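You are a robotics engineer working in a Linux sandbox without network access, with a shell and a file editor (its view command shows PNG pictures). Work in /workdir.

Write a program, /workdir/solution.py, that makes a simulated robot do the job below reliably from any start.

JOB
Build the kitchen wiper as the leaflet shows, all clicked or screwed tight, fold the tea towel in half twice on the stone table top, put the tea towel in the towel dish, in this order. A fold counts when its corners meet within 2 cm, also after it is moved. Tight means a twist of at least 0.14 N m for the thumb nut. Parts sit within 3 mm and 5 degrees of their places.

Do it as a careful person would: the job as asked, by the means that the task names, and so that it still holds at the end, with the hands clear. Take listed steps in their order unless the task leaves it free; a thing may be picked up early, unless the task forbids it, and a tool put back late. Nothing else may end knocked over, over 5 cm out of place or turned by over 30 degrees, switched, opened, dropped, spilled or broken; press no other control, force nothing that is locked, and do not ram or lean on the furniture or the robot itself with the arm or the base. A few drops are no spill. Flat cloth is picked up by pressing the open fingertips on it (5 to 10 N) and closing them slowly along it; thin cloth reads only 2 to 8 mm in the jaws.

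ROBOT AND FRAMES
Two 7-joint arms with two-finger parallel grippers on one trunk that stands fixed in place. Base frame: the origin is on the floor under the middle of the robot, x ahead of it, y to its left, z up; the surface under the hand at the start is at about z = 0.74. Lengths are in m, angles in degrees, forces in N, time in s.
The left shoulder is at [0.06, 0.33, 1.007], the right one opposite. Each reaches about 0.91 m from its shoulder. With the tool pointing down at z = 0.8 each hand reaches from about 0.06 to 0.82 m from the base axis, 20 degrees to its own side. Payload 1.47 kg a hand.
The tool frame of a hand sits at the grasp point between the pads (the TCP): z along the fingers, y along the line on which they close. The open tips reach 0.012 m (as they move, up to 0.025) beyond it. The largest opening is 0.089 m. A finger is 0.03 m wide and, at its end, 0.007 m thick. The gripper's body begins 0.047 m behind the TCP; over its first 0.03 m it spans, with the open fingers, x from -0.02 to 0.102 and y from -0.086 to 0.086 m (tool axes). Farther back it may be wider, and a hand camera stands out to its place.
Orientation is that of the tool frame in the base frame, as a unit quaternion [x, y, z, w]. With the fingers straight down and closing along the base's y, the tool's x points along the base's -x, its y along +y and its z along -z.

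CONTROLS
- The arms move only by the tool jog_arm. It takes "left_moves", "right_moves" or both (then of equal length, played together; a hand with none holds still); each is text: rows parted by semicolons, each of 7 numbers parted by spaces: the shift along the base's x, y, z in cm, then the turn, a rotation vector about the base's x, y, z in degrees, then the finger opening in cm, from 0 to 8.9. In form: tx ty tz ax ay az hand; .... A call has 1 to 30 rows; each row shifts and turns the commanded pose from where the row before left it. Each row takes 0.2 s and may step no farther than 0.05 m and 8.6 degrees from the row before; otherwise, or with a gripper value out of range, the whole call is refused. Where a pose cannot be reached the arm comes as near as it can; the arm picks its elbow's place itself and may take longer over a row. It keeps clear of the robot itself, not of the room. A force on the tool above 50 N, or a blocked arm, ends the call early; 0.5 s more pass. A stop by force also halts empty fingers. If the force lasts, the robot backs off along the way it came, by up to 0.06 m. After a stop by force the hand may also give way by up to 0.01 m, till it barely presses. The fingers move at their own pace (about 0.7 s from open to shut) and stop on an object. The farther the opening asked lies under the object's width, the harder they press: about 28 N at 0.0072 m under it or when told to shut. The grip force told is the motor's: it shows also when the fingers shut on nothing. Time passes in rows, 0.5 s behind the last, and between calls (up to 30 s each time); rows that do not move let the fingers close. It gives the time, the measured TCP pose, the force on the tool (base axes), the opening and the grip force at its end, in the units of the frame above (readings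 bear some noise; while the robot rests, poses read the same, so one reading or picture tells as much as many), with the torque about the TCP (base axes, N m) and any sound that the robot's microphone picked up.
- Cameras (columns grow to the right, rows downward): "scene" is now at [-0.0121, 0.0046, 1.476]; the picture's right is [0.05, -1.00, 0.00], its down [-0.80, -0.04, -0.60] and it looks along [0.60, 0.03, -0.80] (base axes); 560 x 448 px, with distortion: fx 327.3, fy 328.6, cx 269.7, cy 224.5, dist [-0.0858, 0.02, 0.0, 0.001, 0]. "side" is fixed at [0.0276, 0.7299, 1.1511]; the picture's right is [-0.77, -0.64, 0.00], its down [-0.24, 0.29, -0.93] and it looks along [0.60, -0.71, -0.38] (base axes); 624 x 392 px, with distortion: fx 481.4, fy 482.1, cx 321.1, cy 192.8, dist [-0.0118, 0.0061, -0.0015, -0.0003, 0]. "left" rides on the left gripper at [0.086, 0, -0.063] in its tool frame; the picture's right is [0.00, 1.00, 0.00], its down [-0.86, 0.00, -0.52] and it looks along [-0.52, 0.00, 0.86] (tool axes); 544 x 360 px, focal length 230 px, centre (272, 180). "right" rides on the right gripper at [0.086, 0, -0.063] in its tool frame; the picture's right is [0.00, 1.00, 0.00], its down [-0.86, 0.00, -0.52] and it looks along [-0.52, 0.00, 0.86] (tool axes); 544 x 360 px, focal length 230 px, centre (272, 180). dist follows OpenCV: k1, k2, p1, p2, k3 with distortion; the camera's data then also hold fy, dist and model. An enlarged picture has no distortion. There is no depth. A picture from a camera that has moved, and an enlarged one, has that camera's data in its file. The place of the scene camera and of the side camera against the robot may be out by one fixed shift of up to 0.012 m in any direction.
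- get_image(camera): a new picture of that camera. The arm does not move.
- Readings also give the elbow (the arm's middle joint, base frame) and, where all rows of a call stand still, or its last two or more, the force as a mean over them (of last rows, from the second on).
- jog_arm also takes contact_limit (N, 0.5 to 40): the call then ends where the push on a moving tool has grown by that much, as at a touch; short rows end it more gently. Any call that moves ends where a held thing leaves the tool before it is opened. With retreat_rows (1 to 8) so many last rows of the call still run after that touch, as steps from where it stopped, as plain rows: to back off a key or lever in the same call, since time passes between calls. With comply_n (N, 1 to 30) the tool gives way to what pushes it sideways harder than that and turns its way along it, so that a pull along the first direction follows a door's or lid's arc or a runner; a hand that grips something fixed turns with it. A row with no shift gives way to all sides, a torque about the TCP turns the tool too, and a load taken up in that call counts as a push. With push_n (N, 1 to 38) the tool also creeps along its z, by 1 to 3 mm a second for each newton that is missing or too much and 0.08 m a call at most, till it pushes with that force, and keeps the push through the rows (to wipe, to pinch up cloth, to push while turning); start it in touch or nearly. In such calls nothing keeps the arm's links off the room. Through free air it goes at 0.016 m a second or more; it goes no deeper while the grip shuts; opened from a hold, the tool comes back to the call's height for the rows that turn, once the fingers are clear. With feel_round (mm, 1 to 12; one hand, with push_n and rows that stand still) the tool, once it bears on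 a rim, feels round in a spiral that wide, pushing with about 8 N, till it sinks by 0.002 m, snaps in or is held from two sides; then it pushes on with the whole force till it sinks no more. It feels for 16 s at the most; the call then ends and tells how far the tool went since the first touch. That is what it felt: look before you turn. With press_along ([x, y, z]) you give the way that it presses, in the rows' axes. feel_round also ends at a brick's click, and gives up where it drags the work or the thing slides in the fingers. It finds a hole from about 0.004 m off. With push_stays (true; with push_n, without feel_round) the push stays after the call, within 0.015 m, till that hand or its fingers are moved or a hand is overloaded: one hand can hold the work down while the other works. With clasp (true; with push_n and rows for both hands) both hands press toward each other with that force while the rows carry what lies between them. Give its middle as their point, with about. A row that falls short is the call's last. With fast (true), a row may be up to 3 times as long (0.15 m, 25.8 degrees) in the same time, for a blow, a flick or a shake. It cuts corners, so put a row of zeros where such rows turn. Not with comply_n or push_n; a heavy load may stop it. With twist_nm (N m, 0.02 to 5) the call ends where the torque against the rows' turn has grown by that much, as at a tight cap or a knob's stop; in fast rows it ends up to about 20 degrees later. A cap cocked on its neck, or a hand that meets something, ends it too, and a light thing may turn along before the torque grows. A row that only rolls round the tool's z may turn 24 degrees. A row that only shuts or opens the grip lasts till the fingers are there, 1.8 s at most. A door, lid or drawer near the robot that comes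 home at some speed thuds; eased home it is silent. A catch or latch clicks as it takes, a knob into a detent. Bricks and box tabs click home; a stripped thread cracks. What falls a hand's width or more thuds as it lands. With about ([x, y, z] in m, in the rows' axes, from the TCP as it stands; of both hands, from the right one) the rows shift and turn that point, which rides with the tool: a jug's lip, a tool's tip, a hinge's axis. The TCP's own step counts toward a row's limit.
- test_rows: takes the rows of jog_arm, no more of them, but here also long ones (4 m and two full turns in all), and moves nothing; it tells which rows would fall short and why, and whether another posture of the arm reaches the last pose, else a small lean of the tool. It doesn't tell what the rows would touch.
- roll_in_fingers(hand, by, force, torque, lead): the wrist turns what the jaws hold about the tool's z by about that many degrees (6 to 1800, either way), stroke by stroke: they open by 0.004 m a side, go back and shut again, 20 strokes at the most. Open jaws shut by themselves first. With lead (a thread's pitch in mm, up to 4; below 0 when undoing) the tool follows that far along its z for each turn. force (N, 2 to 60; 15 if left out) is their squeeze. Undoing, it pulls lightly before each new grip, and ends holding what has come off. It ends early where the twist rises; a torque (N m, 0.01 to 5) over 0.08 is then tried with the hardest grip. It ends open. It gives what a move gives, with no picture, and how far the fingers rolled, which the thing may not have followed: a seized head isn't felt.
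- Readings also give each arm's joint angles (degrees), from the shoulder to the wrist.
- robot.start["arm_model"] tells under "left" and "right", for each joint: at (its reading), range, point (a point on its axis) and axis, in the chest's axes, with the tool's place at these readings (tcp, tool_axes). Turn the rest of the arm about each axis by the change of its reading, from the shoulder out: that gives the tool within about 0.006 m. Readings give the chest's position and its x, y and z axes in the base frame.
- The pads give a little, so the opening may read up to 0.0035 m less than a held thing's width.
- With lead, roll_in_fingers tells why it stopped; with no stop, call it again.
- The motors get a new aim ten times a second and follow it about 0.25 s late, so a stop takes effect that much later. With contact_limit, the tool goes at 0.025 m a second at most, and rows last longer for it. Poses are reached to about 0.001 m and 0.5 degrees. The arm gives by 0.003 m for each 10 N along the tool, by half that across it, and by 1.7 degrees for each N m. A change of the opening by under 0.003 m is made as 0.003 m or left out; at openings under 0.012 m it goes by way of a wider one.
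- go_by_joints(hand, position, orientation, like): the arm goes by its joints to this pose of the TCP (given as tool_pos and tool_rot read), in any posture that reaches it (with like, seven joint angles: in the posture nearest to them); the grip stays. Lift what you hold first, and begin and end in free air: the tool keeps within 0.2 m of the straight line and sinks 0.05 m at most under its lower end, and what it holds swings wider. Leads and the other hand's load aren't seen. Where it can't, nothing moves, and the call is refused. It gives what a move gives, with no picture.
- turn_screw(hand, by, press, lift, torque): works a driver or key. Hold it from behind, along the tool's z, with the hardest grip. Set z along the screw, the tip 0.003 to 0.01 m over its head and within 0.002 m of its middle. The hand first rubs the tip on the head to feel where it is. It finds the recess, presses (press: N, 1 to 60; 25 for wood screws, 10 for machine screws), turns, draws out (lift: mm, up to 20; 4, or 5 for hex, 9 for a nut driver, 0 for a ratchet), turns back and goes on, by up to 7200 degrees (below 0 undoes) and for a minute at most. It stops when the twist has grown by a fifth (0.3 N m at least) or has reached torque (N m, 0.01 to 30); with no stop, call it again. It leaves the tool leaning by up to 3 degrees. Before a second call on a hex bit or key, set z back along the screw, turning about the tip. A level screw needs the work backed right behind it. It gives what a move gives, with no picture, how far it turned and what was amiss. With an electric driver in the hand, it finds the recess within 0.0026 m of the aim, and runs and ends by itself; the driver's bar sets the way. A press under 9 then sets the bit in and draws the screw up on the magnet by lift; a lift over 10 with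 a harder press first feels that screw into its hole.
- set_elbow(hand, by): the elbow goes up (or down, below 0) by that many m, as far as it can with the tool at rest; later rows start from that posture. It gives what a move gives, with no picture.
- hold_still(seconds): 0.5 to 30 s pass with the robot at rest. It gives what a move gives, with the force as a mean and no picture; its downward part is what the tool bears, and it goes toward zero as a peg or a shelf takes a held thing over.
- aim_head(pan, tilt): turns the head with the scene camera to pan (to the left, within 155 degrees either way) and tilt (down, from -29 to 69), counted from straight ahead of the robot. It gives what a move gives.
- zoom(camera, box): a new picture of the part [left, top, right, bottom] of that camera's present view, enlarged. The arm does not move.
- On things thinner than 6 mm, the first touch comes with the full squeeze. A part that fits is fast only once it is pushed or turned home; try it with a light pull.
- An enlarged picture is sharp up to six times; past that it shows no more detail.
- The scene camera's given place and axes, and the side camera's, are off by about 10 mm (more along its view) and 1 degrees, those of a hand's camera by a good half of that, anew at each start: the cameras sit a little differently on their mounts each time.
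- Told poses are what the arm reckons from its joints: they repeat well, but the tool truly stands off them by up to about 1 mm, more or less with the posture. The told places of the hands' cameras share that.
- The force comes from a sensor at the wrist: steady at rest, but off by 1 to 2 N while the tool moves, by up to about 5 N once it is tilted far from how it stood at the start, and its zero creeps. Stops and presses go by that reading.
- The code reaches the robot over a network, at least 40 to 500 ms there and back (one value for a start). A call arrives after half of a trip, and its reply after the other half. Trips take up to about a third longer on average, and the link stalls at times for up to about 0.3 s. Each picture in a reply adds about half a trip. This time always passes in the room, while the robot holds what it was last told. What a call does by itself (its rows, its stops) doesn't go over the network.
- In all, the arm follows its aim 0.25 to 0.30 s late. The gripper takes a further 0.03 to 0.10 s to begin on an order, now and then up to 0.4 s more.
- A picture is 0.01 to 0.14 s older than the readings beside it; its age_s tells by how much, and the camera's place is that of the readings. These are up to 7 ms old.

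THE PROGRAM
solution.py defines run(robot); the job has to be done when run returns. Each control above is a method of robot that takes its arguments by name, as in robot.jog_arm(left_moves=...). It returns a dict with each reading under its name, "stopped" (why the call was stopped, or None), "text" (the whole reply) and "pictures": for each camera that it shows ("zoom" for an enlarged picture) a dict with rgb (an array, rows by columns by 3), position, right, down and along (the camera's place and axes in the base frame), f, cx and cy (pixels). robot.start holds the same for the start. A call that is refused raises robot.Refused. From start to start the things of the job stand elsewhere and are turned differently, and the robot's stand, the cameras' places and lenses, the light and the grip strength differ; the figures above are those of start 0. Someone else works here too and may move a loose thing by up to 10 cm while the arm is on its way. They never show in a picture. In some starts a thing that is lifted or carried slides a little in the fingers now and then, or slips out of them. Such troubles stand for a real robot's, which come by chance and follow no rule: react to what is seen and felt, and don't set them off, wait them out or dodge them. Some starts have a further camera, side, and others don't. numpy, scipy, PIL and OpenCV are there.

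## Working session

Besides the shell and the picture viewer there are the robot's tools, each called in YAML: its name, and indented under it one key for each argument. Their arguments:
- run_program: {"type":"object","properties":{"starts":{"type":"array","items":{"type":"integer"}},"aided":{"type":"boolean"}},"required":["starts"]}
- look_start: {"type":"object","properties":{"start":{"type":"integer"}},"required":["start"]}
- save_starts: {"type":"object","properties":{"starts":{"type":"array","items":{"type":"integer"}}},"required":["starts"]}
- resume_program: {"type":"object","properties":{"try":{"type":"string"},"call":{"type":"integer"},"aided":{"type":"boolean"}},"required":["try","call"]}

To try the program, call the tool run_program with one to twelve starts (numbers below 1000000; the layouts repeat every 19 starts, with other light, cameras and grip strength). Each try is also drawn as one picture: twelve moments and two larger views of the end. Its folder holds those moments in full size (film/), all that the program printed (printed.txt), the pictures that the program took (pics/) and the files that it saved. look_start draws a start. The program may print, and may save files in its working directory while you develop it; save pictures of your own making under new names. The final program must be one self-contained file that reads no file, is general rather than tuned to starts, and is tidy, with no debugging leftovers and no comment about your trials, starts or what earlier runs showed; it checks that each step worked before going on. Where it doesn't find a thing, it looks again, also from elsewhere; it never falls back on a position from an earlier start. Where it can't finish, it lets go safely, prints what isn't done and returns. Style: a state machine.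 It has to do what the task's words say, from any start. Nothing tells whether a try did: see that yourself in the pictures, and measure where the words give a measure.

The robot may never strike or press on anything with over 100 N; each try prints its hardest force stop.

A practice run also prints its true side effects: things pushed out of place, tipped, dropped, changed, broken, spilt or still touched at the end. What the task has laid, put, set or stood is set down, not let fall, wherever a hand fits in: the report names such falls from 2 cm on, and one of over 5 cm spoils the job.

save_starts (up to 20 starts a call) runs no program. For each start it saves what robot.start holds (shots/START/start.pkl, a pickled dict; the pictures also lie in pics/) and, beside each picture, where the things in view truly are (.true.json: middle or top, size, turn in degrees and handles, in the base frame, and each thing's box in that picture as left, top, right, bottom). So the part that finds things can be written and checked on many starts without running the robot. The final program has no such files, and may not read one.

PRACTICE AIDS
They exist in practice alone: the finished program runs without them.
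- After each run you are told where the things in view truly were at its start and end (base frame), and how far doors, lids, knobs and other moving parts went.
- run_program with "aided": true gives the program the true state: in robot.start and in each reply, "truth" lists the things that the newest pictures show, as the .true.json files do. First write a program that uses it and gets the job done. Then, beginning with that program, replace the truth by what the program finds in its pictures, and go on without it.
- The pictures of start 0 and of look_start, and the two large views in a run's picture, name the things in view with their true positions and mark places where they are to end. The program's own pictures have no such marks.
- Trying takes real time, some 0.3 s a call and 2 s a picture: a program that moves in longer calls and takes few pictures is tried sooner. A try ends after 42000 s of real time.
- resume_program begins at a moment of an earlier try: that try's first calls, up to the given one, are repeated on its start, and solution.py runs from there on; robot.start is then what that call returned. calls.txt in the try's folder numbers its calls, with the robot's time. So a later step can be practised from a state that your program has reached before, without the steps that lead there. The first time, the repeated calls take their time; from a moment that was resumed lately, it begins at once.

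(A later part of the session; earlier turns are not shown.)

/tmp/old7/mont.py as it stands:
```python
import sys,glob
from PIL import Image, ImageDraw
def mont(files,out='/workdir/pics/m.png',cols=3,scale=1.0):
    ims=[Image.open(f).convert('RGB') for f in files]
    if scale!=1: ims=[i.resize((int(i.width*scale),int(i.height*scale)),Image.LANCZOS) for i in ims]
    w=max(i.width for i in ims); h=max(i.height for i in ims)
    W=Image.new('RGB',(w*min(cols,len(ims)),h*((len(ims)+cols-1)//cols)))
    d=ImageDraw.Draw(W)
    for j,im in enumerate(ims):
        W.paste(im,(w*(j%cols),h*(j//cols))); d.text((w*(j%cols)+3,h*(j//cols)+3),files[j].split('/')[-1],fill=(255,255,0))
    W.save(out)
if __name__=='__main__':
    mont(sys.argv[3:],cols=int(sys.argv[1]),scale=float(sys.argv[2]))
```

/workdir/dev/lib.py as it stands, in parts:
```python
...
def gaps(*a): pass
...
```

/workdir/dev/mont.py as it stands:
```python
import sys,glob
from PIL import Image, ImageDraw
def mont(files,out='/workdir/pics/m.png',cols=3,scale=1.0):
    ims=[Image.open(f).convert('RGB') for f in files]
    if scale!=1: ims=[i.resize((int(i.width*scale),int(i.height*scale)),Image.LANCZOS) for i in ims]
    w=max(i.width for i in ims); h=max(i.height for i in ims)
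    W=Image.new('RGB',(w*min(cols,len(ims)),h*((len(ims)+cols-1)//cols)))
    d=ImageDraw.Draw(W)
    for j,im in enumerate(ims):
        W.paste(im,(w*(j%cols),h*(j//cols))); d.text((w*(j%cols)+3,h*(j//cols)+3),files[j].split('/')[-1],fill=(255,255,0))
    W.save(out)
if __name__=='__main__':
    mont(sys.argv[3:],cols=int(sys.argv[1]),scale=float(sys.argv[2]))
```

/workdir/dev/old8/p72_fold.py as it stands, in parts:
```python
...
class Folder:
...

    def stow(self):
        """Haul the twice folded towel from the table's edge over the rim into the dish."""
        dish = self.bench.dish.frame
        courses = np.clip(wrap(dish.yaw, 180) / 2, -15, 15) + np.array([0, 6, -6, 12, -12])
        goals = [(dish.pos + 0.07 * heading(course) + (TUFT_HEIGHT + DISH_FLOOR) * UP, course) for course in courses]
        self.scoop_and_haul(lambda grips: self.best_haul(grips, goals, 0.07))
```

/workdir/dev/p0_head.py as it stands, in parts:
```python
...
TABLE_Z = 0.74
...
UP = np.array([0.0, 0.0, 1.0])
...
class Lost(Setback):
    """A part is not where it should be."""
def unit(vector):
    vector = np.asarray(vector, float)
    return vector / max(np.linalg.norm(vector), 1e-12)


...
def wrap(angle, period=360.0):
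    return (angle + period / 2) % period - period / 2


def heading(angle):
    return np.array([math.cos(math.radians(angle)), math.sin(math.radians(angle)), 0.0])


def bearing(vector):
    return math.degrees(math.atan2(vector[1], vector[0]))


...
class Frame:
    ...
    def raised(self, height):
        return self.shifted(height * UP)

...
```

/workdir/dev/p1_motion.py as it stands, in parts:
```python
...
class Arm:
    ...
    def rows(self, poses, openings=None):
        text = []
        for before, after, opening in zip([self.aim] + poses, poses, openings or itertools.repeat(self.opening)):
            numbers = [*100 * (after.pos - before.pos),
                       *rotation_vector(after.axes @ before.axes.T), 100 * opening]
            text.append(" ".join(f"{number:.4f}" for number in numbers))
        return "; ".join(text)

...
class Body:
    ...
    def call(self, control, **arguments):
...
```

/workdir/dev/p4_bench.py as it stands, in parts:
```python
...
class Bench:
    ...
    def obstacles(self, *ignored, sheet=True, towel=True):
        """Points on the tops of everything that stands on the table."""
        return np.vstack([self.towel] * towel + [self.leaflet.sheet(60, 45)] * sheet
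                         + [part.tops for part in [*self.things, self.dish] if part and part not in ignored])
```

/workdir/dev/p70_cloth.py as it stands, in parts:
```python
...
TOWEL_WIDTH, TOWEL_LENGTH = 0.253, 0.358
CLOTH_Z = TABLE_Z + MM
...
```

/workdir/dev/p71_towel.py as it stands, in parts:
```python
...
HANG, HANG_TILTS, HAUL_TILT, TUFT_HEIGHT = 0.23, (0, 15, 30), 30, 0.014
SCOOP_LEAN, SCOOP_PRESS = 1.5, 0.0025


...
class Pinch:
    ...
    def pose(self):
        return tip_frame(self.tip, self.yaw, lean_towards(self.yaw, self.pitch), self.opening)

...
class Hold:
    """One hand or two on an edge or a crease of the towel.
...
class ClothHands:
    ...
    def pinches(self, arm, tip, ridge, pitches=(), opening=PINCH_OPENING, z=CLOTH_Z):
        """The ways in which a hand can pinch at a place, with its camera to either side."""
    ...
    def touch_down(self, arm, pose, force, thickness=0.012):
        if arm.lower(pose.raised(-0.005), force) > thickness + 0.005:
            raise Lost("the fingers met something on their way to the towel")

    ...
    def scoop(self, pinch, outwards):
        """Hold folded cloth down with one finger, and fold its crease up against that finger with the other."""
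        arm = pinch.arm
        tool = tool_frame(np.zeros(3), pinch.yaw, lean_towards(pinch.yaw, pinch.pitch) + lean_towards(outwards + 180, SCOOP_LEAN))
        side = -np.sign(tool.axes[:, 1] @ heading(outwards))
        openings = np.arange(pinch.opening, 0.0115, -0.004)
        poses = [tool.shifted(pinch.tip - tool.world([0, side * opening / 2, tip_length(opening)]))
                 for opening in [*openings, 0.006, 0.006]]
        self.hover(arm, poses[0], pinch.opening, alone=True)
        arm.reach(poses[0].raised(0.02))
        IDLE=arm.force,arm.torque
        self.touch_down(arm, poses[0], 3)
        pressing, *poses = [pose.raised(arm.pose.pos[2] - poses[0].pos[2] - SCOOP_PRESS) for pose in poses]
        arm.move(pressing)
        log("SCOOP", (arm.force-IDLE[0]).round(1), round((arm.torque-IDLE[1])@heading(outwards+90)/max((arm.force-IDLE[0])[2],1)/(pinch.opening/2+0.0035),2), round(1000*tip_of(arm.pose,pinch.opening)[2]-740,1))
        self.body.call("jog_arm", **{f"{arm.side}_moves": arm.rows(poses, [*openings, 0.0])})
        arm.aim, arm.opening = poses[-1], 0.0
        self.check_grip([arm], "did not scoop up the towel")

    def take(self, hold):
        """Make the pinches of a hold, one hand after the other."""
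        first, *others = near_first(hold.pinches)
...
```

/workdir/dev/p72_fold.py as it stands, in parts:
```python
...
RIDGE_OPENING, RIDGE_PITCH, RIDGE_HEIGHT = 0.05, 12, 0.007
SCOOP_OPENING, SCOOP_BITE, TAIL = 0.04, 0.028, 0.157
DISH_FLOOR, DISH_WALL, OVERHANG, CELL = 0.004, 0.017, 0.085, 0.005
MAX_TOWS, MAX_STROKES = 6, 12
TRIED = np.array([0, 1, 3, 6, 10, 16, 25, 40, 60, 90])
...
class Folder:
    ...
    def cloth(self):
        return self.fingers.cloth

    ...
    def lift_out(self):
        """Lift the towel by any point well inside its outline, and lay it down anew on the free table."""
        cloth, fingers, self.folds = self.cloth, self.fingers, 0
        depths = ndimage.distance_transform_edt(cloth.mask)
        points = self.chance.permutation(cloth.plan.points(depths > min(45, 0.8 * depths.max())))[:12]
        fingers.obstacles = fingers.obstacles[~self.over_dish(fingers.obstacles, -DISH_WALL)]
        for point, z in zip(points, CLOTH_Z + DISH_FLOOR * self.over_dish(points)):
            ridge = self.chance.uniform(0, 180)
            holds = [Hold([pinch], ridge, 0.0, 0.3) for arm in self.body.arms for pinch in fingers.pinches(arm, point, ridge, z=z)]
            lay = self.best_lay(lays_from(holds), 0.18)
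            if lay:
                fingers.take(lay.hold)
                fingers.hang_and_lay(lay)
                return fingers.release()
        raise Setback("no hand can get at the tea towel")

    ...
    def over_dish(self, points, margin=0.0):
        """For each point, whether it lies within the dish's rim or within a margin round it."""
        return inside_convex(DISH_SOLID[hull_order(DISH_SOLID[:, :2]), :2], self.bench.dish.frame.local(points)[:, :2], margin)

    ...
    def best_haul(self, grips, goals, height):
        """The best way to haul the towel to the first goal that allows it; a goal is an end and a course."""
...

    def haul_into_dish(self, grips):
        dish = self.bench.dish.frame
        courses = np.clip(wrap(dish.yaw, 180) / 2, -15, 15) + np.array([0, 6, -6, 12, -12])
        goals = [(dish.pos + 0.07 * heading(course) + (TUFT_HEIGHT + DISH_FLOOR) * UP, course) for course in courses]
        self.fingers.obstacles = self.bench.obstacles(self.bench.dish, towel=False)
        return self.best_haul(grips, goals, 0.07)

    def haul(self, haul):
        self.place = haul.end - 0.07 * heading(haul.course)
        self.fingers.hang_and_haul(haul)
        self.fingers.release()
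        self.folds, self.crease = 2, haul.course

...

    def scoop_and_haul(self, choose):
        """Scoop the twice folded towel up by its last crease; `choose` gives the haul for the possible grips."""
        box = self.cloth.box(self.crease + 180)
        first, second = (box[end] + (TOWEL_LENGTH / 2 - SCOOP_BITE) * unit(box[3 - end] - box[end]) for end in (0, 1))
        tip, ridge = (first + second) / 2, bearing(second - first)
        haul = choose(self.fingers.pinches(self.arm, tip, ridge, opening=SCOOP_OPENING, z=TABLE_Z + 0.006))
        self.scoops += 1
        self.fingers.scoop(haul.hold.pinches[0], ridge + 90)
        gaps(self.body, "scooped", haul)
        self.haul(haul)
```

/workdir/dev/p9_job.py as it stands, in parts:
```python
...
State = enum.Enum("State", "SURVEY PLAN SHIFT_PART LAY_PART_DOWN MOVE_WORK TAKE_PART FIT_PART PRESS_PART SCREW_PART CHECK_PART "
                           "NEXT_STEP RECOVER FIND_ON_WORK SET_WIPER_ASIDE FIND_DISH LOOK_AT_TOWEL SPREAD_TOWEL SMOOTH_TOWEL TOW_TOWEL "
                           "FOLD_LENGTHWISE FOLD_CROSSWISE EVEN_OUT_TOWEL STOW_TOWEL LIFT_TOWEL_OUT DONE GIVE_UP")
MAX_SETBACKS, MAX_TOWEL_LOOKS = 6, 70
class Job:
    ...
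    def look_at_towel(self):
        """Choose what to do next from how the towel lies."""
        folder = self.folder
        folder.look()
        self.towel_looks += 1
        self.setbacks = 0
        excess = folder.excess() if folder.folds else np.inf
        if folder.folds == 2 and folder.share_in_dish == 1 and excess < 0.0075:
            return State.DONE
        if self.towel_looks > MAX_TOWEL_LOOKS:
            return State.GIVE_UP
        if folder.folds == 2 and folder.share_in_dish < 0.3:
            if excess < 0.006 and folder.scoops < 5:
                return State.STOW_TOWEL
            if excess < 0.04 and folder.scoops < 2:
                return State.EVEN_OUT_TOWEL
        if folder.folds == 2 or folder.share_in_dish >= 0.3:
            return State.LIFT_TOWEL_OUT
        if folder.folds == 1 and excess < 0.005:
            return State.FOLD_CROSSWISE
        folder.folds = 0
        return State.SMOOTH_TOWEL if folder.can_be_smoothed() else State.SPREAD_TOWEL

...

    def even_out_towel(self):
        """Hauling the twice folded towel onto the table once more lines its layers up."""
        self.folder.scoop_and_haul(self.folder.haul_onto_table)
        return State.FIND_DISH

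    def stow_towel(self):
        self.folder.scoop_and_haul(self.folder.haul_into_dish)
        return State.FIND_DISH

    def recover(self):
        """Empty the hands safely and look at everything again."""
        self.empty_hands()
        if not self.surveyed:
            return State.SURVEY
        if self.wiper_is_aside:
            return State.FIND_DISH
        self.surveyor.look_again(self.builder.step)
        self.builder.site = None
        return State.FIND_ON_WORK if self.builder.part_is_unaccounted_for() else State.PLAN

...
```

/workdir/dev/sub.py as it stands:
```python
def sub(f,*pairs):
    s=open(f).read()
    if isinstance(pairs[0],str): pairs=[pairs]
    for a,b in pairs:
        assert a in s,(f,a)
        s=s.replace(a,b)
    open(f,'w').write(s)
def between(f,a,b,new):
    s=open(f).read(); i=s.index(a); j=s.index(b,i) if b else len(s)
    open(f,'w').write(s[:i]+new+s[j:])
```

```bash
cd /workdir/runs; awk '/STATE take_part 8/{f=1} f' 069_start71/log.txt | grep -v -e zoom -e CHECK | cut -c1-175 | awk '/STATE recover/{r=1} /STATE plan/{r=0} !(r&&/ 1\.0[0-9]* *\]/) && !/^   (grip|hang|wiper)/' | head -90
```

```text
STATE take_part 8 thumb nut
287 t485.1 jog_ l 20  [0.6301 0.1971 0.8104] y159.9 l0.0 F [ 0.2 -0.4 -0.5] Tz 0.01 g 0.034 0.0 J1/14 
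  follow 1.0 1 1.0 [ 0.9127 -0.0089  0.    ] [0.  0.  2.4]
289 t486.6 jog_ l 1  [0.6296 0.1975 0.8018] y159.9 l0.1 F [ 0.3 -0.2 -0.4] Tz 0.01 g 0.034 0.1 J1/14 
290 t488.9 jog_ l 8 {'contact_limit': 5} [0.6294 0.1978 0.7652] y159.9 l0.1 F [ 0.5 -0.2 -0.3] Tz 0.01 g 0.034 0.1 J2/13 
291 t490.0 jog_ l 1  [0.6294 0.1978 0.7654] y159.9 l0.1 F [ 0.4 -0.5 -0.1] Tz 0.02 g 0.022 22.6 J2/13 
292 t491.2 jog_ l 2  [0.6292 0.1981 0.7733] y159.9 l0.1 F [ 0.4 -0.3 -0.7] Tz 0.0 g 0.022 23.2 J2/13 
STATE fit_part 8 
293 t494.4 jog_ l 21  [0.5002 0.3376 0.7941] y178.2 l0.3 F [ 0.  -0.4 -0.5] Tz 0.02 g 0.0128 0.0 J-10/9 stopped in row 13 (left hand): the held thing left the tool; the comman
SETBACK the thumb nut slipped out of the fingers
STATE recover 8 
294 t495.3 jog_ l 1  [0.5003 0.3377 0.8306] y178.2 l0.4 F [ 0.4 -0.3 -0.3] Tz 0.02 g 0.0128 0.0 J-10/9 
   thumb nut [0.4715 0.299  0.74  ] -2.1 1.0 [([0.475, 0.296, 0.75], 28.0, 90)]
STATE plan 8 
site 1.04 [0.435 0.445 0.74 ] -90 from [0.4361 0.4255 0.74  ] -83
STATE move_work 8 
311 t528.4 jog_ l 22  [0.5567 0.4411 0.813 ] y-173.0 l0.1 F [ 0.4  0.  -0.7] Tz 0.02 g 0.0468 0.1 J-11/-1 
  follow 1.0 1 1.0 [0.218  0.2633 0.    ] [0. 0. 0.]
313 t529.7 jog_ l 1  [0.5561 0.441  0.8051] y-173.0 l0.1 F [ 0.6 -0.1 -0.1] Tz 0.01 g 0.0468 0.1 J-11/-1 
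314 t532.1 jog_ l 8 {'contact_limit': 5} [0.5559 0.4408 0.7679] y-173.0 l0.1 F [ 0.2 -0.3 -0.9] Tz 0.01 g 0.0468 0.1 J-11/-1 
315 t533.8 jog_ l 1  [0.5557 0.4409 0.768 ] y-173.0 l0.2 F [ 0.3 -0.2 -0.8] Tz 0.01 g 0.034 27.4 J-12/-1 
316 t535.0 jog_ l 2  [0.5561 0.4407 0.7765] y-173.0 l0.5 F [ 0.2 -0.4 -3.3] Tz 0.0 g 0.034 27.3 J-12/-1 
  follow 1.0 1 1.0 [ 0.3152 -0.0659  0.3485] [-0.2  0.2  0.1]
318 t537.5 jog_ l 7  [0.5555 0.4452 0.7776] y179.8 l0.2 F [ 0.5 -0.2 -3.2] Tz 0.01 g 0.034 27.4 J-13/-0 
319 t539.1 jog_ l 3 {'contact_limit': 4} [0.5553 0.4449 0.7683] y179.7 l0.3 F [ 0.5  0.  -1.3] Tz -0.02 g 0.034 27.6 J-13/-0 
320 t540.8 jog_ l 1  [0.5552 0.445  0.7674] y179.7 l0.4 F [ 0.2 -0.2 -0.4] Tz 0.02 g 0.04 0.1 J-13/-0 
321 t541.9 jog_ l 2  [0.5551 0.4449 0.8128] y179.7 l0.4 F [-0.2 -0.7 -1.2] Tz 0.01 g 0.04 0.1 J-13/-0 
STATE plan 8 
STATE take_part 8 thumb nut
322 t544.7 jog_ l 8  [0.4713 0.2987 0.8111] y159.9 l0.2 F [ 0.7 -0.8 -0.4] Tz 0.0 g 0.034 0.1 J-4/8 
  follow 0.63 6 0.59 [ 0.0047 -2.3913  0.    ] [ 0.   0.  -1.9]
324 t546.3 jog_ l 1  [0.4713 0.2967 0.8025] y159.9 l0.2 F [ 0.4 -0.2  0. ] Tz 0.01 g 0.034 0.0 J-4/8 
325 t548.6 jog_ l 8 {'contact_limit': 5} [0.4712 0.2965 0.7659] y159.9 l0.2 F [ 0.   0.2 -0.4] Tz 0.02 g 0.034 0.1 J-3/7 
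326 t549.8 jog_ l 1  [0.4712 0.2965 0.7653] y160.0 l0.4 F [ 0.3 -0.1  0.2] Tz 0.01 g 0.0224 23.9 J-3/7 
327 t550.9 jog_ l 2  [0.4709 0.2964 0.7742] y160.0 l0.4 F [ 0.2 -0.4 -0.8] Tz 0.0 g 0.0224 23.9 J-3/8 
STATE fit_part 8 
328 t554.3 jog_ l 13  [0.4342 0.421  0.8111] y-179.8 l0.1 F [ 0.1 -0.6 -0.8] Tz 0.01 g 0.0224 23.4 J-12/-1 
  follow 1.0 1 1.0 [0.8619 0.0946 0.    ] [ 0.  0. -1.]
  follow 0.77 6 0.78 [-3.6865  0.8524  0.    ] [0. 0. 0.]
SETBACK the thumb nut does not sit well in the fingers
STATE recover 8 
331 t558.4 jog_ l 13  [0.4707 0.2966 0.7753] y160.2 l0.3 F [ 0.2 -0.2 -0.8] Tz 0.02 g 0.0224 24.0 J-3/7 
332 t559.8 jog_ l 3 {'contact_limit': 4} [0.4707 0.2967 0.7654] y160.2 l0.3 F [-0.1 -0.4 -0.2] Tz 0.02 g 0.0224 24.0 J-3/7 
333 t560.9 jog_ l 1  [0.4708 0.2967 0.7643] y159.7 l0.3 F [ 0.1 -0.3 -0.1] Tz 0.01 g 0.0276 0.1 J-3/7 
334 t562.1 jog_ l 2  [0.4707 0.2967 0.8098] y159.7 l0.3 F [ 0.5 -0.1 -0.6] Tz 0.01 g 0.0276 0.1 J-3/8 
335 t563.0 jog_ l 1  [0.4703 0.297  0.8293] y159.7 l0.3 F [ 0.3 -0.2 -0.7] Tz 0.01 g 0.0276 0.0 J-3/8 
   thumb nut [0.4739 0.298  0.74  ] 137.1 0.95 [([0.474, 0.296, 0.75], 27.0, 90)]
STATE plan 8 
site 0.0 [0.4345 0.4456 0.74  ] -90 from [0.4345 0.4456 0.74  ] -90
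STATE take_part 8 thumb nut
352 t597.2 jog_ l 25  [0.4735 0.2993 0.8101] y160.0 l0.4 F [ 0.4 -0.3 -0.3] Tz 0.01 g 0.034 0.0 J14/-9 
  follow 0.69 6 0.62 [-3.6264 -1.1012  0.    ] [0.  0.  6.1]
354 t598.8 jog_ l 1  [0.4703 0.2972 0.8016] y160.0 l0.2 F [ 0.2 -0.7 -0.6] Tz 0.02 g 0.034 0.0 J14/-9 
355 t601.1 jog_ l 8 {'contact_limit': 5} [0.4707 0.2975 0.765 ] y160.0 l0.1 F [ 0.6 -0.3 -0.5] Tz 0.02 g 0.034 0.0 J13/-8 
356 t602.3 jog_ l 1  [0.4706 0.2975 0.765 ] y160.0 l0.1 F [ 0.5 -0.5 -0.3] Tz 0.03 g 0.0224 24.0 J13/-8 
357 t603.4 jog_ l 2  [0.4704 0.2974 0.7728] y160.0 l0.1 F [ 0.6 -0.3 -0.7] Tz 0.02 g 0.0224 24.0 J13/-9 
STATE fit_part 8 
358 t606.8 jog_ l 13  [0.4336 0.4227 0.8109] y179.7 l0.4 F [ 0.5 -0.2 -0.7] Tz 0.03 g 0.0224 24.0 J4/-18 
  follow 1.0 1 1.0 [ 1.2131 -0.6974  0.    ] [ 0.   0.  -0.6]
  follow 0.78 6 0.78 [-2.6192  0.6608  0.    ] [0. 0. 0.]
SETBACK the thumb nut does not sit well in the fingers
STATE recover 8 
361 t610.9 jog_ l 13  [0.47   0.2962 0.7746] y160.1 l0.0 F [ 0.2  0.  -1. ] Tz 0.02 g 0.022 23.1 J13/-8 
362 t612.4 jog_ l 3 {'contact_limit': 4} [0.4705 0.296  0.7651] y160.0 l0.0 F [ 1.3 -0.5  1.1] Tz 0.01 g 0.022 23.1 J12/-7 
363 t614.1 jog_ l 1  [0.4703 0.2959 0.764 ] y160.1 l0.0 F [0.  0.  0.1] Tz 0.01 g 0.028 0.2 J12/-7 
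364 t615.3 jog_ l 2  [0.4703 0.2963 0.8093] y160.1 l0.1 F [ 0.1 -0.4 -0.9] Tz 0.02 g 0.028 0.1 J13/-8 
365 t616.2 jog_ l 1  [0.4706 0.296  0.8301] y160.0 l0.1 F [ 0.7 -0.3 -0.4] Tz 0.02 g 0.028 0.0 J13/-8 
   thumb nut [0.4695 0.2937 0.74  ] -0.1 0.97 [([0.474, 0.295, 0.75], 22.0, 90)]
STATE plan 8 
site 0.0 [0.4348 0.4457 0.74  ] -90 from [0.4348 0.4457 0.74  ] -90
STATE take_part 8 thumb nut
382 t650.5 jog_ l 25  [0.4697 0.2947 0.81  ] y160.0 l0.1 F [ 0.4 -0.5 -0.5] Tz 0.02 g 0.034 0.0 J35/-30 
  follow 0.61 6 0.61 [1.1251 2.2679 0.    ] [ 0.   0.  73.3]
384 t652.1 jog_ l 1  [0.4709 0.2956 0.8023] y160.0 l0.2 F [ 0.  -0.3 -0.6] Tz 0.02 g 0.034 0.1 J35/-29 
385 t654.4 jog_ l 8 {'contact_limit': 5} [0.4711 0.2955 0.765 ] y160.0 l0.2 F [ 0.2  0.1 -0.4] Tz 0.03 g 0.034 0.1 J37/-30 
386 t656.1 jog_ l 1  [0.4713 0.2954 0.7653] y160.0 l0.2 F [ 0.4  0.1 -0.5] Tz 0.03 g 0.022 27.5 J37/-30 
387 t657.3 jog_ l 2  [0.4712 0.296  0.7737] y160.0 l0.2 F [ 0.1 -0.3 -0.8] Tz 0.02 g 0.022 27.6 J38/-31 
STATE fit_part 8 
388 t660.6 jog_ l 13  [0.435  0.4221 0.8109] y179.8 l0.1 F [ 0.  -0.1 -0.7] Tz 0.02 g 0.022 27.9 J29/-43 
  follow 1.0 1 1.0 [ 0.9191 -0.5509  0.    ] [ 0.   0.  -0.6]
  follow 0.8 6 0.8 [-3.09   1.085  0.   ] [0. 0. 0.]
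SETBACK the thumb nut does not sit well in the fingers
STATE recover 8 
391 t664.8 jog_ l 13  [0.4712 0.2948 0.7747] y160.2 l0.2 F [-0.1 -0.2 -1.1] Tz 0.01 g 0.0216 27.5 J35/-29 
392 t666.1 jog_ l 3 {'contact_limit': 4} [0.4712 0.2949 0.7652] y160.2 l0.2 F [-0.8 -0.7  0.9] Tz 0.02 g 0.0216 27.5 J37/-30 
393 t667.3 jog_ l 1  [0.4711 0.2952 0.7642] y159.7 l0.2 F [-0.2 -0.1 -0.2] Tz 0.01 g 0.0276 0.1 J37/-30 
394 t668.4 jog_ l 2  [0.4708 0.2957 0.8091] y159.7 l0.2 F [-0.1 -0.2 -0.5] Tz 0.03 g 0.0276 0.0 J39/-34 
395 t669.4 jog_ l 1  [0.4708 0.2955 0.8307] y159.7 l0.2 F [-0.1 -0.2 -0.4] Tz 0.01 g 0.0276 0.0 J39/-34 
   thumb nut [0.4711 0.2964 0.74  ] 37.0 0.94 [([0.474, 0.294, 0.75], 20.0, 90)]
STATE plan 8 
```

```bash
cd /workdir/runs; for d in 069_start*; do awk -v d=${d: -2} '/^VARIANT/{v=$2"/"$3} /^STATE (stow|even|fold_c)/{s=substr($2,1,6); w=""} /^LAY scooped/{match($0,/\] 0\.[0-9]+ /); w=substr($0,RSTART+2,RLENGTH-3)} /^LAY landed/{p=l; l=$4; f=1} /^  size/&&f{if(l<60 && v!~/0.04/ || s=="fold_c") print d,(s=="fold_c"?"F2":v),(s=="fold_c"?"":p"->")l,w,$0; f=0}' $d/log.txt; done | sed 's/\([0-9][0-9][0-9]\)\.[0-9]*/\1/g; s/  */ /g; s/size//' | paste - - ; grep -h -B3 -A3 "did not get where" 069_start69/log.txt | cut -c1-420; grep -B4 "fingers met something on their way to the towel" 069_start6[04]/log.txt | cut -c20-190;  grep -e RESULT -e 'STATE \(lift\|spread\)' -e SETBACK -e '  tow' 069_start73/log.txt | sed -n 14,26p | cut -c1-150; cd ../dev; python3 mont.py 4 0.6 ../runs/069_start73/s1[1-3]_seen.png ../runs/069_start73/s20_seen.png
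```

```text
57 F2 10  [125 168 128 170]	57 F2 14  [126 181 129 179 ]
57 0.028/1.5 14->21 0.0048  [123 180 140 178]	57 0.021/4 21->16 0.0045  [125 179 132 177]
60 F2 9  [127 179 131 178]	60 F2 9  [127 180 129 177]
60 0.021/1.5 9->9 0.0044  [128 180 128 177]	60 0.028/4 9->9 0.0048  [128 181 128 176]
63 F2 16  [128 170 127 168]	63 0.028/1.5 16->15 0.0048  [128 169 130 168]
63 0.021/4 15->16 0.0048  [128 170 129 167]	63 F2 19  [125 180 137 178]
63 0.028/1.5 20->42 0.0044  [129 126 126 167]	64 F2 8  [122 170 133 168]
64 F2 12  [127 169 129 169]	64 0.021/4 12->9 0.004  [126 169 127 168]
64 0.028/1.5 9->10 0.0044  [125 169 130 168]	65 F2 9  [127 181 128 178]
65 0.028/1.5 9->7 0.0043  [125 181 130 178]	65 F2 11  [126 180 128 180]
65 0.021/1.5 11->9 0.0049  [127 181 131 178]	65 0.028/4 9->8 0.0049  [127 181 131 178]
66 F2 7  [126 169 125 167 ]	66 F2 16  [125 171 135 169]
66 0.021/1.5 16->13 0.0064  [125 170 131 167]	66 0.028/4 13->16 0.0039  [122 167 132 168]
68 F2 9  [125 179 127 179]	68 0.021/4 9->8 0.0061  [125 179 128 177]
69 F2 10  [126 169 129 170]	69 0.028/4 10->11 0.0045  [126 170 129 169]
69 0.021/1.5 11->12 0.0045  [127 170 128 169]	72 F2 10  [126 171 132 167]
72 0.021/4 7->6 0.0045  [127 170 130 167]	72 0.028/1.5 6->8 0.0045  [127 170 131 167]
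72 F2 15  [126 169 134 168]	72 0.021/1.5 15->14 0.0048  [126 170 134 168 ]
72 0.028/4 14->14 0.0048  [126 170 135 168]	73 F2 10  [128 182 126 179]
73 0.021/1.5 10->58 0.0061  [125 168 164 192]	75 F2 9  [126 171 130 168]
75 F2 7  [126 171 127 169 ]	75 0.021/1.5 7->7 0.0053  [126 170 128 170]
75 0.028/4 7->7 0.0048  [124 171 129 170]	
753 t1274.6 jog_ r 18  [ 0.7486 -0.0154  0.8243] y179.5 l13.9 F [ 0.  -0.6  0.6] Tz 0.02 g 0.0347 0.0 J20/13 
754 t1275.6 jog_ r 1  [ 0.751  -0.014   0.7888] y179.7 l14.4 F [ 0.7 -0.3  2.8] Tz 0.01 g 0.0347 0.0 J20/12 
755 t1276.5 jog_ r 1  [ 0.7464 -0.0167  0.7772] y179.7 l13.4 F [ 0.2 -0.5  0.9] Tz 0.01 g 0.0347 0.0 J20/12 
SETBACK the right hand did not get where it was sent
CHECKPOINT 755 recover
STATE recover 12 
756 t1277.7 jog_ l 1  [ 0.449  -0.005   0.7768] y-179.4 l9.1 F [-0.5  0.   0.9] Tz 0.02 g 0.0144 0.1 J24/16 
-  hover 0.148
-782 t1357.6 jog_ r 1  [ 0.4322 -0.1295  0.7817] y-153.9 l0.2 F [-0.5 -0.2  0. ] Tz 0.04 g 0.0352 0.0 J-5/32 
-783 t1358.8 jog_ r 2  [ 0.4323 -0.1301  0.7809] y-153.9 l0.1 F [-0.6 -0.3 -0.2] Tz 0.04 g 0.0352 0.0 J-5/32 
-784 t1360.2 jog_ r 5 {'contact_limit': 3} [ 0.4327 -0.1298  0.7772] y-154.0 l0.1 F [-0.3 -0.3 -0.2] Tz 0.03 g 0.0352 0.0 J-7/34 stopped in row 3 (right hand): TOUCH
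:SETBACK the fingers met something on their way to the towel

-  hover 0.054
-743 t1373.2 jog_ r 1  [ 0.5606 -0.1441  0.7813] y-160.2 l0.1 F [ 0.5 -0.3  1.4] Tz 0.0 g 0.0348 0.4 J-15/38 
-744 t1374.5 jog_ r 2  [ 0.5597 -0.1451  0.7812] y-160.3 l0.1 F [ 0.4 -0.2  2.4] Tz 0.01 g 0.0348 0.8 J-15/38 
-745 t1375.8 jog_ r 5 {'contact_limit': 3} [ 0.5599 -0.1452  0.7799] y-160.3 l0.2 F [ 0.5 -0.5  0.6] Tz 0.01 g 0.0348 0.2 J-15/38 stopped in row 3 (right hand): TOUCH
:SETBACK the fingers met something on their way to the towel
RESULT seen [ 0.437 -0.102] open 0.26/0.27 merits [(0.97, 2.1), (0.93, 2.2), (0.98, 2.0), (0.98, 3.7)] edges 4 true [5, 5, 7, 8, 5, 10] top 14
RESULT seen [ 0.421 -0.095] open 0.28/0.29 merits [(0.45, 0.4), (0.97, 1.6), (0.78, 1.6)] edges 5 true [58, 5, 8, 53, 52, 8] top 22
RESULT seen [ 0.434 -0.099] open 0.29/0.31 merits [(0.91, 0.6), (0.54, 1.4), (0.75, 4.4)] edges 8 true [67, 10, 22, 61, 53, 13] top 29
RESULT seen [ 0.363 -0.467] open 0.14/0.17 merits [] edges 3 true [139, 60, 90, 17, 76, 129] top 97
STATE lift_towel_out 12 
SETBACK no hand can get at the tea towel
RESULT seen [ 0.362 -0.465] open 0.13/0.17 merits [] edges 2 true [139, 60, 90, 17, 76, 129] top 97
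STATE spread_towel 12 
SETBACK the towel seems to have been moved
RESULT seen [ 0.411 -0.489] open 0.18/0.22 merits [(0.33, 0.6)] edges 9 true [160, 137, 149, 27, 163, 155] top 86
STATE lift_towel_out 12 
SETBACK no hand can get at the tea towel
RESULT seen [ 0.41  -0.486] open 0.16/0.22 merits [] edges 4 true [160, 137, 149, 27, 163, 155] top 86
```

View /workdir/pics/m.png

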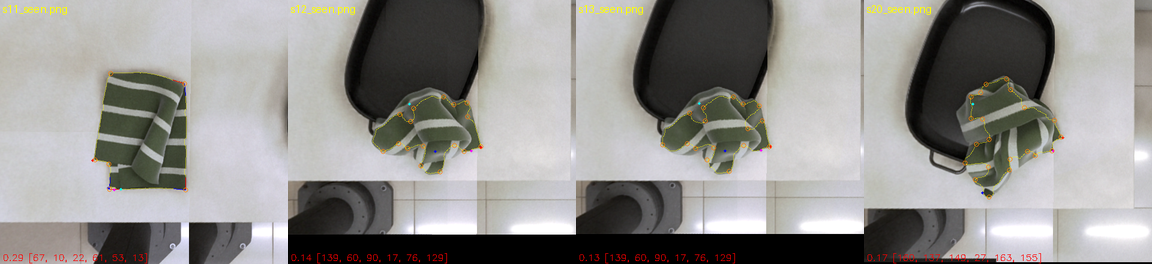

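```bash
cd /workdir/dev; cat > /tmp/e.py <<'E'
from sub import *
sub('p71_towel.py','SCOOP_LEAN, SCOOP_PRESS = 1.5, 0.0025\n','')
sub('p71_towel.py','SCOOP_LEAN','4')
between('p71_towel.py','        IDLE=arm.force','        self.body.call("jog_arm", **{f"{arm.side}_moves": arm.rows(poses','''        self.touch_down(arm, poses[0], 3)
        poses = [pose.raised(arm.pose.pos[2] - poses[0].pos[2]) for pose in poses[1:]]
''')
sub('p71_towel.py','''"did not scoop up the towel")
''','''"did not scoop up the towel")
        if not 0.0036 < arm.width < 0.0058:
            raise Lost("the fingers did not catch the four layers of the towel evenly")
''')
sub('p72_fold.py','0.04, 0.028, 0.157','0.04, 0.026, 0.157')
sub('p72_fold.py','''        for point, z in zip(points, CLOTH_Z + DISH_FLOOR * self.over_dish(points)):
            ridge = self.chance.uniform(0, 180)
            holds = [Hold([pinch], ridge, 0.0, 0.3) for arm in self.body.arms for pinch in fingers.pinches(arm, point, ridge, z=z)]
''','''        for point, ridge in zip(points, self.chance.uniform(0, 180, len(points))):
            holds = [Hold([pinch], ridge, 0.0, 0.3) for arm in self.body.arms
                     for pinch in fingers.pinches(arm, point, ridge, z=CLOTH_Z + DISH_FLOOR)]
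''')
between('p72_fold.py','    def haul_into_dish','    def haul(self, haul)','')
between('p72_fold.py','    def scoop_and_haul',None,'''    def stow(self):
        """Scoop the twice folded towel up by its last crease, and haul it from the table's edge over the rim into the dish."""
        box, dish = self.cloth.box(self.crease + 180), self.bench.dish.frame
        first, second = (box[end] + (TOWEL_LENGTH / 2 - SCOOP_BITE) * unit(box[3 - end] - box[end]) for end in (0, 1))
        tip, ridge = (first + second) / 2, bearing(second - first)
        grips = self.fingers.pinches(self.arm, tip, ridge, opening=SCOOP_OPENING, z=TABLE_Z + 0.006)
        courses = np.clip(wrap(dish.yaw, 180) / 2, -15, 15) + np.array([0, 6, -6, 12, -12])
        goals = [(dish.pos + 0.07 * heading(course) + (TUFT_HEIGHT + DISH_FLOOR) * UP, course) for course in courses]
        self.fingers.obstacles = self.bench.obstacles(self.bench.dish, towel=False)
        haul = self.best_haul(grips, goals, 0.07)
        self.scoops += 1
        self.fingers.scoop(haul.hold.pinches[0], ridge + 90)
        gaps(self.body, "scooped", haul)
        self.haul(haul)
''')
between('p9_job.py','    def even_out_towel','    def recover','''    def stow_towel(self):
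        self.folder.stow()
        return State.FIND_DISH

''')
sub('p9_job.py','EVEN_OUT_TOWEL STOW','STOW')
sub('p9_job.py','excess < 0.0075:','excess < 0.0095:')
between('p9_job.py','        if folder.folds == 2 and folder.share_in_dish < 0.3:','        if folder.folds == 2 or','''        if folder.folds == 2 and folder.share_in_dish < 0.3 and excess < 0.0075 and folder.scoops < MAX_SCOOPS:
            return State.STOW_TOWEL
''')
sub('p72_fold.py','MAX_TOWS, MAX_STROKES = 6, 12','MAX_TOWS, MAX_STROKES, MAX_SCOOPS = 6, 12, 4')
E
PYTHONPATH=. python3 /tmp/e.py; sed -n 124,244p p5_hands.py; sed -n 1,113p p3_parts.py
```

```text
            tool = grasp_pose(part, yaw, lean, along)
            if not (can_take(arm, tool) and can_take(arm, tool.raised(HOVER), 0.0)):
                continue
            for play in (JAW_PLAY, JAW_PLAY / 2):
                opening = kind.grip_width * MM + play
                gap = hand_gaps(tool, opening, obstacles).min()
                if gap > 2 * MM:
                    frame = Frame.level(part.frame.pos, yaw) if kind.is_round else part.frame
                    brushed = np.sum(hand_gaps(tool, opening, self.bench.towel) < 2 * MM)
                    cost = (max(0, 8 - gap / MM) + (JAW_PLAY - play) / MM + lean / 3 + abs(along) / 10
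                            + brushed / 3 + abs(arm.roll(tool) - 180) / 90)
                    found.append(Grasp(part, arm, tool, tool.inverse() @ frame, opening, cost))
        return sorted(found, key=lambda grasp: grasp.cost)

    def look_at(self, arm, part, shape, blinds=()):
        """Measure a part anew from where the hand is, searching round it if it has been moved."""
        blinds = [*blinds, *self.bench.blinds]
        for _ in range(2):
            view = self.eyes[arm].look(part.frame.world(shape.points), 0.012)
            frame = follow_shape(shape, part.frame, view, ON_TABLE, blinds)
            part.frame = frame or self.search(arm, part, blinds)
            if frame:
                break

    def search(self, arm, part, blinds):
        """The frame of the part of that kind nearest to where it was, other than those known elsewhere."""
        span = 0.14 if part.kind.is_round else 0.3
        found = [new for view in self.eyes[arm].look_round()
                 for new in find_parts(view, [part.kind], part.middle - span, part.middle + span, blinds)
                 if new.merit > (0.6 if part is self.bench.work else 0.8)
                 and not any(other.covers(new.middle) for other in self.bench.things if other is not part)]
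        if not found:
            raise Lost(f"the {part.kind.name} is no longer where it was")
        new = min(found, key=lambda new: distance(new.middle, part.middle))
        if part.kind.reversible and abs(wrap(new.frame.yaw - part.frame.yaw)) > 90:
            return new.frame @ Frame.level([0, 0, 0], 180)
        return new.frame

    def pick(self, part, choose):
        """Look at the part from just above, grip it and check the grip; `choose` gives the grasp."""
        grasp = choose(part)
        for _ in range(4):
            self.go(grasp.arm, grasp.tool.raised(HOVER), grasp.opening)
            self.look_at(grasp.arm, part, part.kind.shape)
            before, grasp = grasp, choose(part)
            if grasp.arm is before.arm and np.linalg.norm(grasp.tool.pos - before.tool.pos) < 0.008 \
                    and np.linalg.norm(rotation_vector(grasp.tool.axes @ before.tool.axes.T)) < 25:
                break
        else:
            raise Lost(f"the {part.kind.name} does not stay where it is")
        arm = grasp.arm
        arm.reach(grasp.tool.raised(HOVER - 0.008), opening=grasp.opening)
        if arm.lower(grasp.tool, 5) > 2 * MM:
            raise Lost(f"the fingers met something on their way to the {part.kind.name}")
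        arm.stay(opening=max(0.0, part.kind.grip_width * MM - SQUEEZE))
        if not grips(arm, part.kind):
            raise Lost(f"the fingers missed the {part.kind.name}")
        part.frame = grasp.tool @ grasp.held
        x, _, z = arm.pose.local(part.frame.pos)
        grasp.held = Frame(np.array([x, grasp.held.pos[1], z]), grasp.held.axes)
        self.load = grasp
        self.move_load(arm.poses_between(arm.aim, arm.aim.raised(0.008), 0.005))
        if not part.kind.is_round:
            self.measure_hold()

    def move_load(self, poses):
        grasp = self.load
        stopped = self.body.play({grasp.arm: poses})["stopped"]
        if not grips(grasp.arm, grasp.part.kind):
            grasp.part.frame = Frame.level(at_height(grasp.frame.pos, TABLE_Z), grasp.frame.yaw)
            raise Lost(f"the {grasp.part.kind.name} slipped out of the fingers")
        if stopped or not grasp.arm.has_arrived(poses[-1]):
            raise Setback(f"the {grasp.part.kind.name} did not get where it was carried")

    def measure_hold(self):
        """Measure how the held part sits between the fingers; it may have slid.

        A round part looks the same whether it has slid down or sideways, so it is gripped anew then.
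        """
        grasp = self.load
        kind = grasp.part.kind
        view = self.eyes[grasp.arm].look(grasp.frame.world(kind.close_shape.points), 0.008)
        freedom = (2, 2, 0, 0, 0, 0) if kind.is_round else (2, 2, 0.7, 1, 1, 1)
        frame = follow_shape(kind.close_shape, grasp.frame, view, freedom, least_merit=0.45)
        if frame is None or (kind.is_round and distance(frame.pos, grasp.frame.pos) > 2 * MM):
            raise Setback(f"the {kind.name} does not sit well in the fingers")
        grasp.held = grasp.arm.pose.inverse() @ frame

    def carry(self, frame):
        """Carry the held part to this frame, only just above whatever lies under its way."""
        grasp = self.load
        arm, kind, goal = grasp.arm, grasp.part.kind, grasp.tool_for(frame)
        obstacles = self.bench.obstacles(grasp.part, sheet=False)
        tree = spatial.cKDTree(obstacles[:, :2])
        fingertips = block((-15, 15), (-kind.grip_width / 2 - 8, kind.grip_width / 2 + 8), (24,))
        load = np.vstack([grasp.held.world(kind.tops[::7]), fingertips])
        floor = arm.aim.pos[2] - ((arm.aim @ grasp.held).pos[2] - TABLE_Z)
        poses = [arm.aim] + arm.path(self.waypoints(arm, arm.aim, goal, 0.0), 0.02)
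        tops = [obstacles[list(set().union(*tree.query_ball_point(pose.world(load)[:, :2], 0.014))), 2]
                .max(initial=TABLE_Z) for pose in poses]
        heights = np.array(tops) + floor - TABLE_Z + 0.008
        heights[0] = max(heights[0], arm.aim.pos[2])
        heights = ndimage.maximum_filter1d(heights, 3)
        poses = [Frame(at_height(pose.pos, z), pose.axes) for pose, z in zip(poses, heights)]
        poses = [arm.aim, poses[0], *poses, poses[-1], goal]
        self.move_load([row for a, b in zip(poses, poses[1:]) for row in arm.poses_between(a, b, 0.03)])

    def let_go(self):
        grasp, self.load = self.load, None
        grasp.arm.stay(opening=max(grasp.part.kind.grip_width * MM + JAW_PLAY / 2, 0.013))

    def put_down(self, frame):
        """Set the held part down on the table."""
        grasp = self.load
        self.carry(frame.raised(0.01))
        grasp.arm.lower(grasp.tool_for(frame).raised(-0.5 * MM), 4)
        grasp.part.frame = frame
        self.let_go()
        grasp.arm.reach(grasp.arm.aim.raised(HOVER))

    def get_clear(self, arm):


# ---------------------------------------------------------------- the wiper's parts
# All parts have z = 0 at their underside. In the head's frame x runs along the head and y
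# towards the end of the handle. Lengths in this section are in mm.

STUDS, PEGS = (-24, 24), (-108, -68, 68, 108)
PAD_PEGS, EYE = (102, 138), 186


def rounded_section(y, half_width, bottom, top, radius):
    """A cross-section of the handle, with rounded corners."""
    return np.array([[side * (half_width - radius + radius * math.cos(angle)), y,
                      level + way * radius * math.sin(angle)]
                     for side in (-1, 1) for way, level in ((-1, bottom + radius), (1, top - radius))
                     for angle in np.radians([0, 30, 60, 90])]) * MM


def stud(x, bottom):
    return turned([(2.9, bottom), (2.9, 32.5), (1.8, 34)], x, count=12)


def peg(x, bottom):
    return turned([(3, bottom), (3, 25), (2.2, 25.8)], x, count=12)


HEAD_PLATE = np.vstack([block((-120, 120), (-15, 15), (1, 6)), block((-119, 119), (-14, 14), (0, 7))])
SEATED_BAR = np.vstack([block((-120, 120), (-14.5,), (11, 19)), block((-120, 120), (14.5,), (18, 19))])
STRIP_LIP = block((-120.5, 120.5), (15, 20), (0, 11))
HANDLE_SOLIDS = [
    np.vstack([block((-36.9, 36.9), (-14.5, 14.3), (19.3, 24)), block((-11, 11), (44.8,), (19.3, 24))]),
    np.vstack([rounded_section(y, 10.6, 8.5, 24, 1.5) for y in (36.8, 68)]),
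    np.vstack([rounded_section(y, half, 0, 24, 5.5)
               for y, half in ((62, 11.2), (100, 16.9), (140.5, 16.9), (171.6, 13.6))]),
    turned([(16, 0), (16, 15.6)], 0, EYE)]


@dataclass(frozen=True, eq=False)
class Kind:
    """A kind of part: how it looks, where its body is, and how it is gripped."""

    name: str
    count: int
    shape: Shape
    body: list
    colour: str
    height: float
    grip_width: float
    grip_point: tuple = (0, 0)
    grip_floor: float = 0.8
    grip_offsets: tuple = (0, -9, 9)
    long_axis: float = None
    grip_yaw: float = 0
    reversible: bool = False
    shaded_shape: Shape = None

    @property
    def close_shape(self):
        """Its look on the work, in the shade of the hand."""
        return self.shaded_shape or self.shape

    @property
    def is_round(self):
        return self.long_axis is None

    def tops(self):
        """Points that cover the top of each of its solids."""
        points = []
        for solid in self.body:
            outline = solid[hull_order(solid[:, :2] / MM), :2]
            grid = np.stack(np.meshgrid(*(np.linspace(low, high, math.ceil((high - low) / 0.003) + 1)
                                          for low, high in zip(outline.min(axis=0), outline.max(axis=0)))), axis=-1)
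            grid = np.vstack([outline, grid.reshape(-1, 2)])
            grid = grid[inside_convex(outline / MM, grid / MM, 0.1)]
            points.append(np.c_[grid, np.full(len(grid), solid[:, 2].max())])
        return np.vstack(points)


def round_kind(name, count, profile, mixes, colour, shape=None, **grip):
    solid = turned(profile)
    radii, heights = zip(*profile)
    return Kind(name, count, shape or Shape([solid], mixes), [solid], colour, max(heights),
                2 * max(radii), **grip)


ALONG_BAR = (0, -35, 35, -70, 70)
HEAD = Kind("wiper head", 1,
            Shape([HEAD_PLATE] + [peg(x, 7) for x in PEGS], (RED,), blinds=[stud(x, 7) for x in STUDS],
                  details=[Shape([stud(x, 7) for x in STUDS], (STEEL,))]),
            [HEAD_PLATE] + [stud(x, 7) for x in STUDS] + [peg(x, 7) for x in PEGS],
            "red", 7, 53.8, grip_floor=12, long_axis=0, grip_yaw=90, reversible=True)
STRIP = Kind("rubber strip", 1,
             Shape([block((-120.5, 120.5), (-28, 17), (4,))], (BLUE,),
                   [ring(3.65, 4, x) for x in STUDS + PEGS], [STRIP_LIP]),
             [block((-120.5, 120.5), (-28, 20), (0, 4)), STRIP_LIP],
             "blue", 4, 4, grip_point=(0, 18), grip_floor=5, grip_offsets=ALONG_BAR, long_axis=0)
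BAR = Kind("clamp bar", 1,
           Shape([block((-120, 120), (-14.5, 14.5), (0, 8))], (RED,),
                 [ring(3.6, 8, x) for x in STUDS + PEGS]),
           [block((-120, 120), (-14.5, 14.5), (0, 8))], "red", 8, 29, grip_offsets=ALONG_BAR,
           long_axis=0, reversible=True)
HANDLE = Kind("wiper handle", 1,
              Shape(HANDLE_SOLIDS, (RED,), [ring(3.7, 24, x) for x in STUDS] + [ring(7.9, 15.5, 0, EYE)]),
              HANDLE_SOLIDS, "red", 20, 34, grip_point=(0, 120), grip_floor=4, long_axis=90, grip_yaw=90)
BUTTON = round_kind("black button", 4, [(7.9, 0), (7.9, 8.8), (6, 10.8)], (DARK,), "black", grip_floor=2)
NUT = round_kind("thumb nut", 2, [(10.65, 0), (10.65, 12)], (YELLOW,), "yellow",
                 shaded_shape=Shape([turned([(10.65, 0), (10.65, 12)])], (YELLOW, STEEL, DARK)))
PAD = round_kind("grip pad", 2, [(12.5, 0), (12.5, 8), (10.7, 9.8)], ((-2, 0, 2), DARK), "blue")
EYELET_SOLIDS = [turned([(7, 0), (7.6, 0.8), (7.6, 10)]), turned([(10.8, 10), (10.8, 17.4), (10.2, 18)])]
EYELET = round_kind("hanging eyelet", 1, [(10.8, 0), (10.8, 18)], (), "white", grip_floor=11.5,
                    shape=Shape([ring(10.75, 17.6)], (BRIGHT,), [ring(4.4, 17)]),
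                    shaded_shape=Shape(EYELET_SOLIDS, (BRIGHT, DARK, STEEL)))
```

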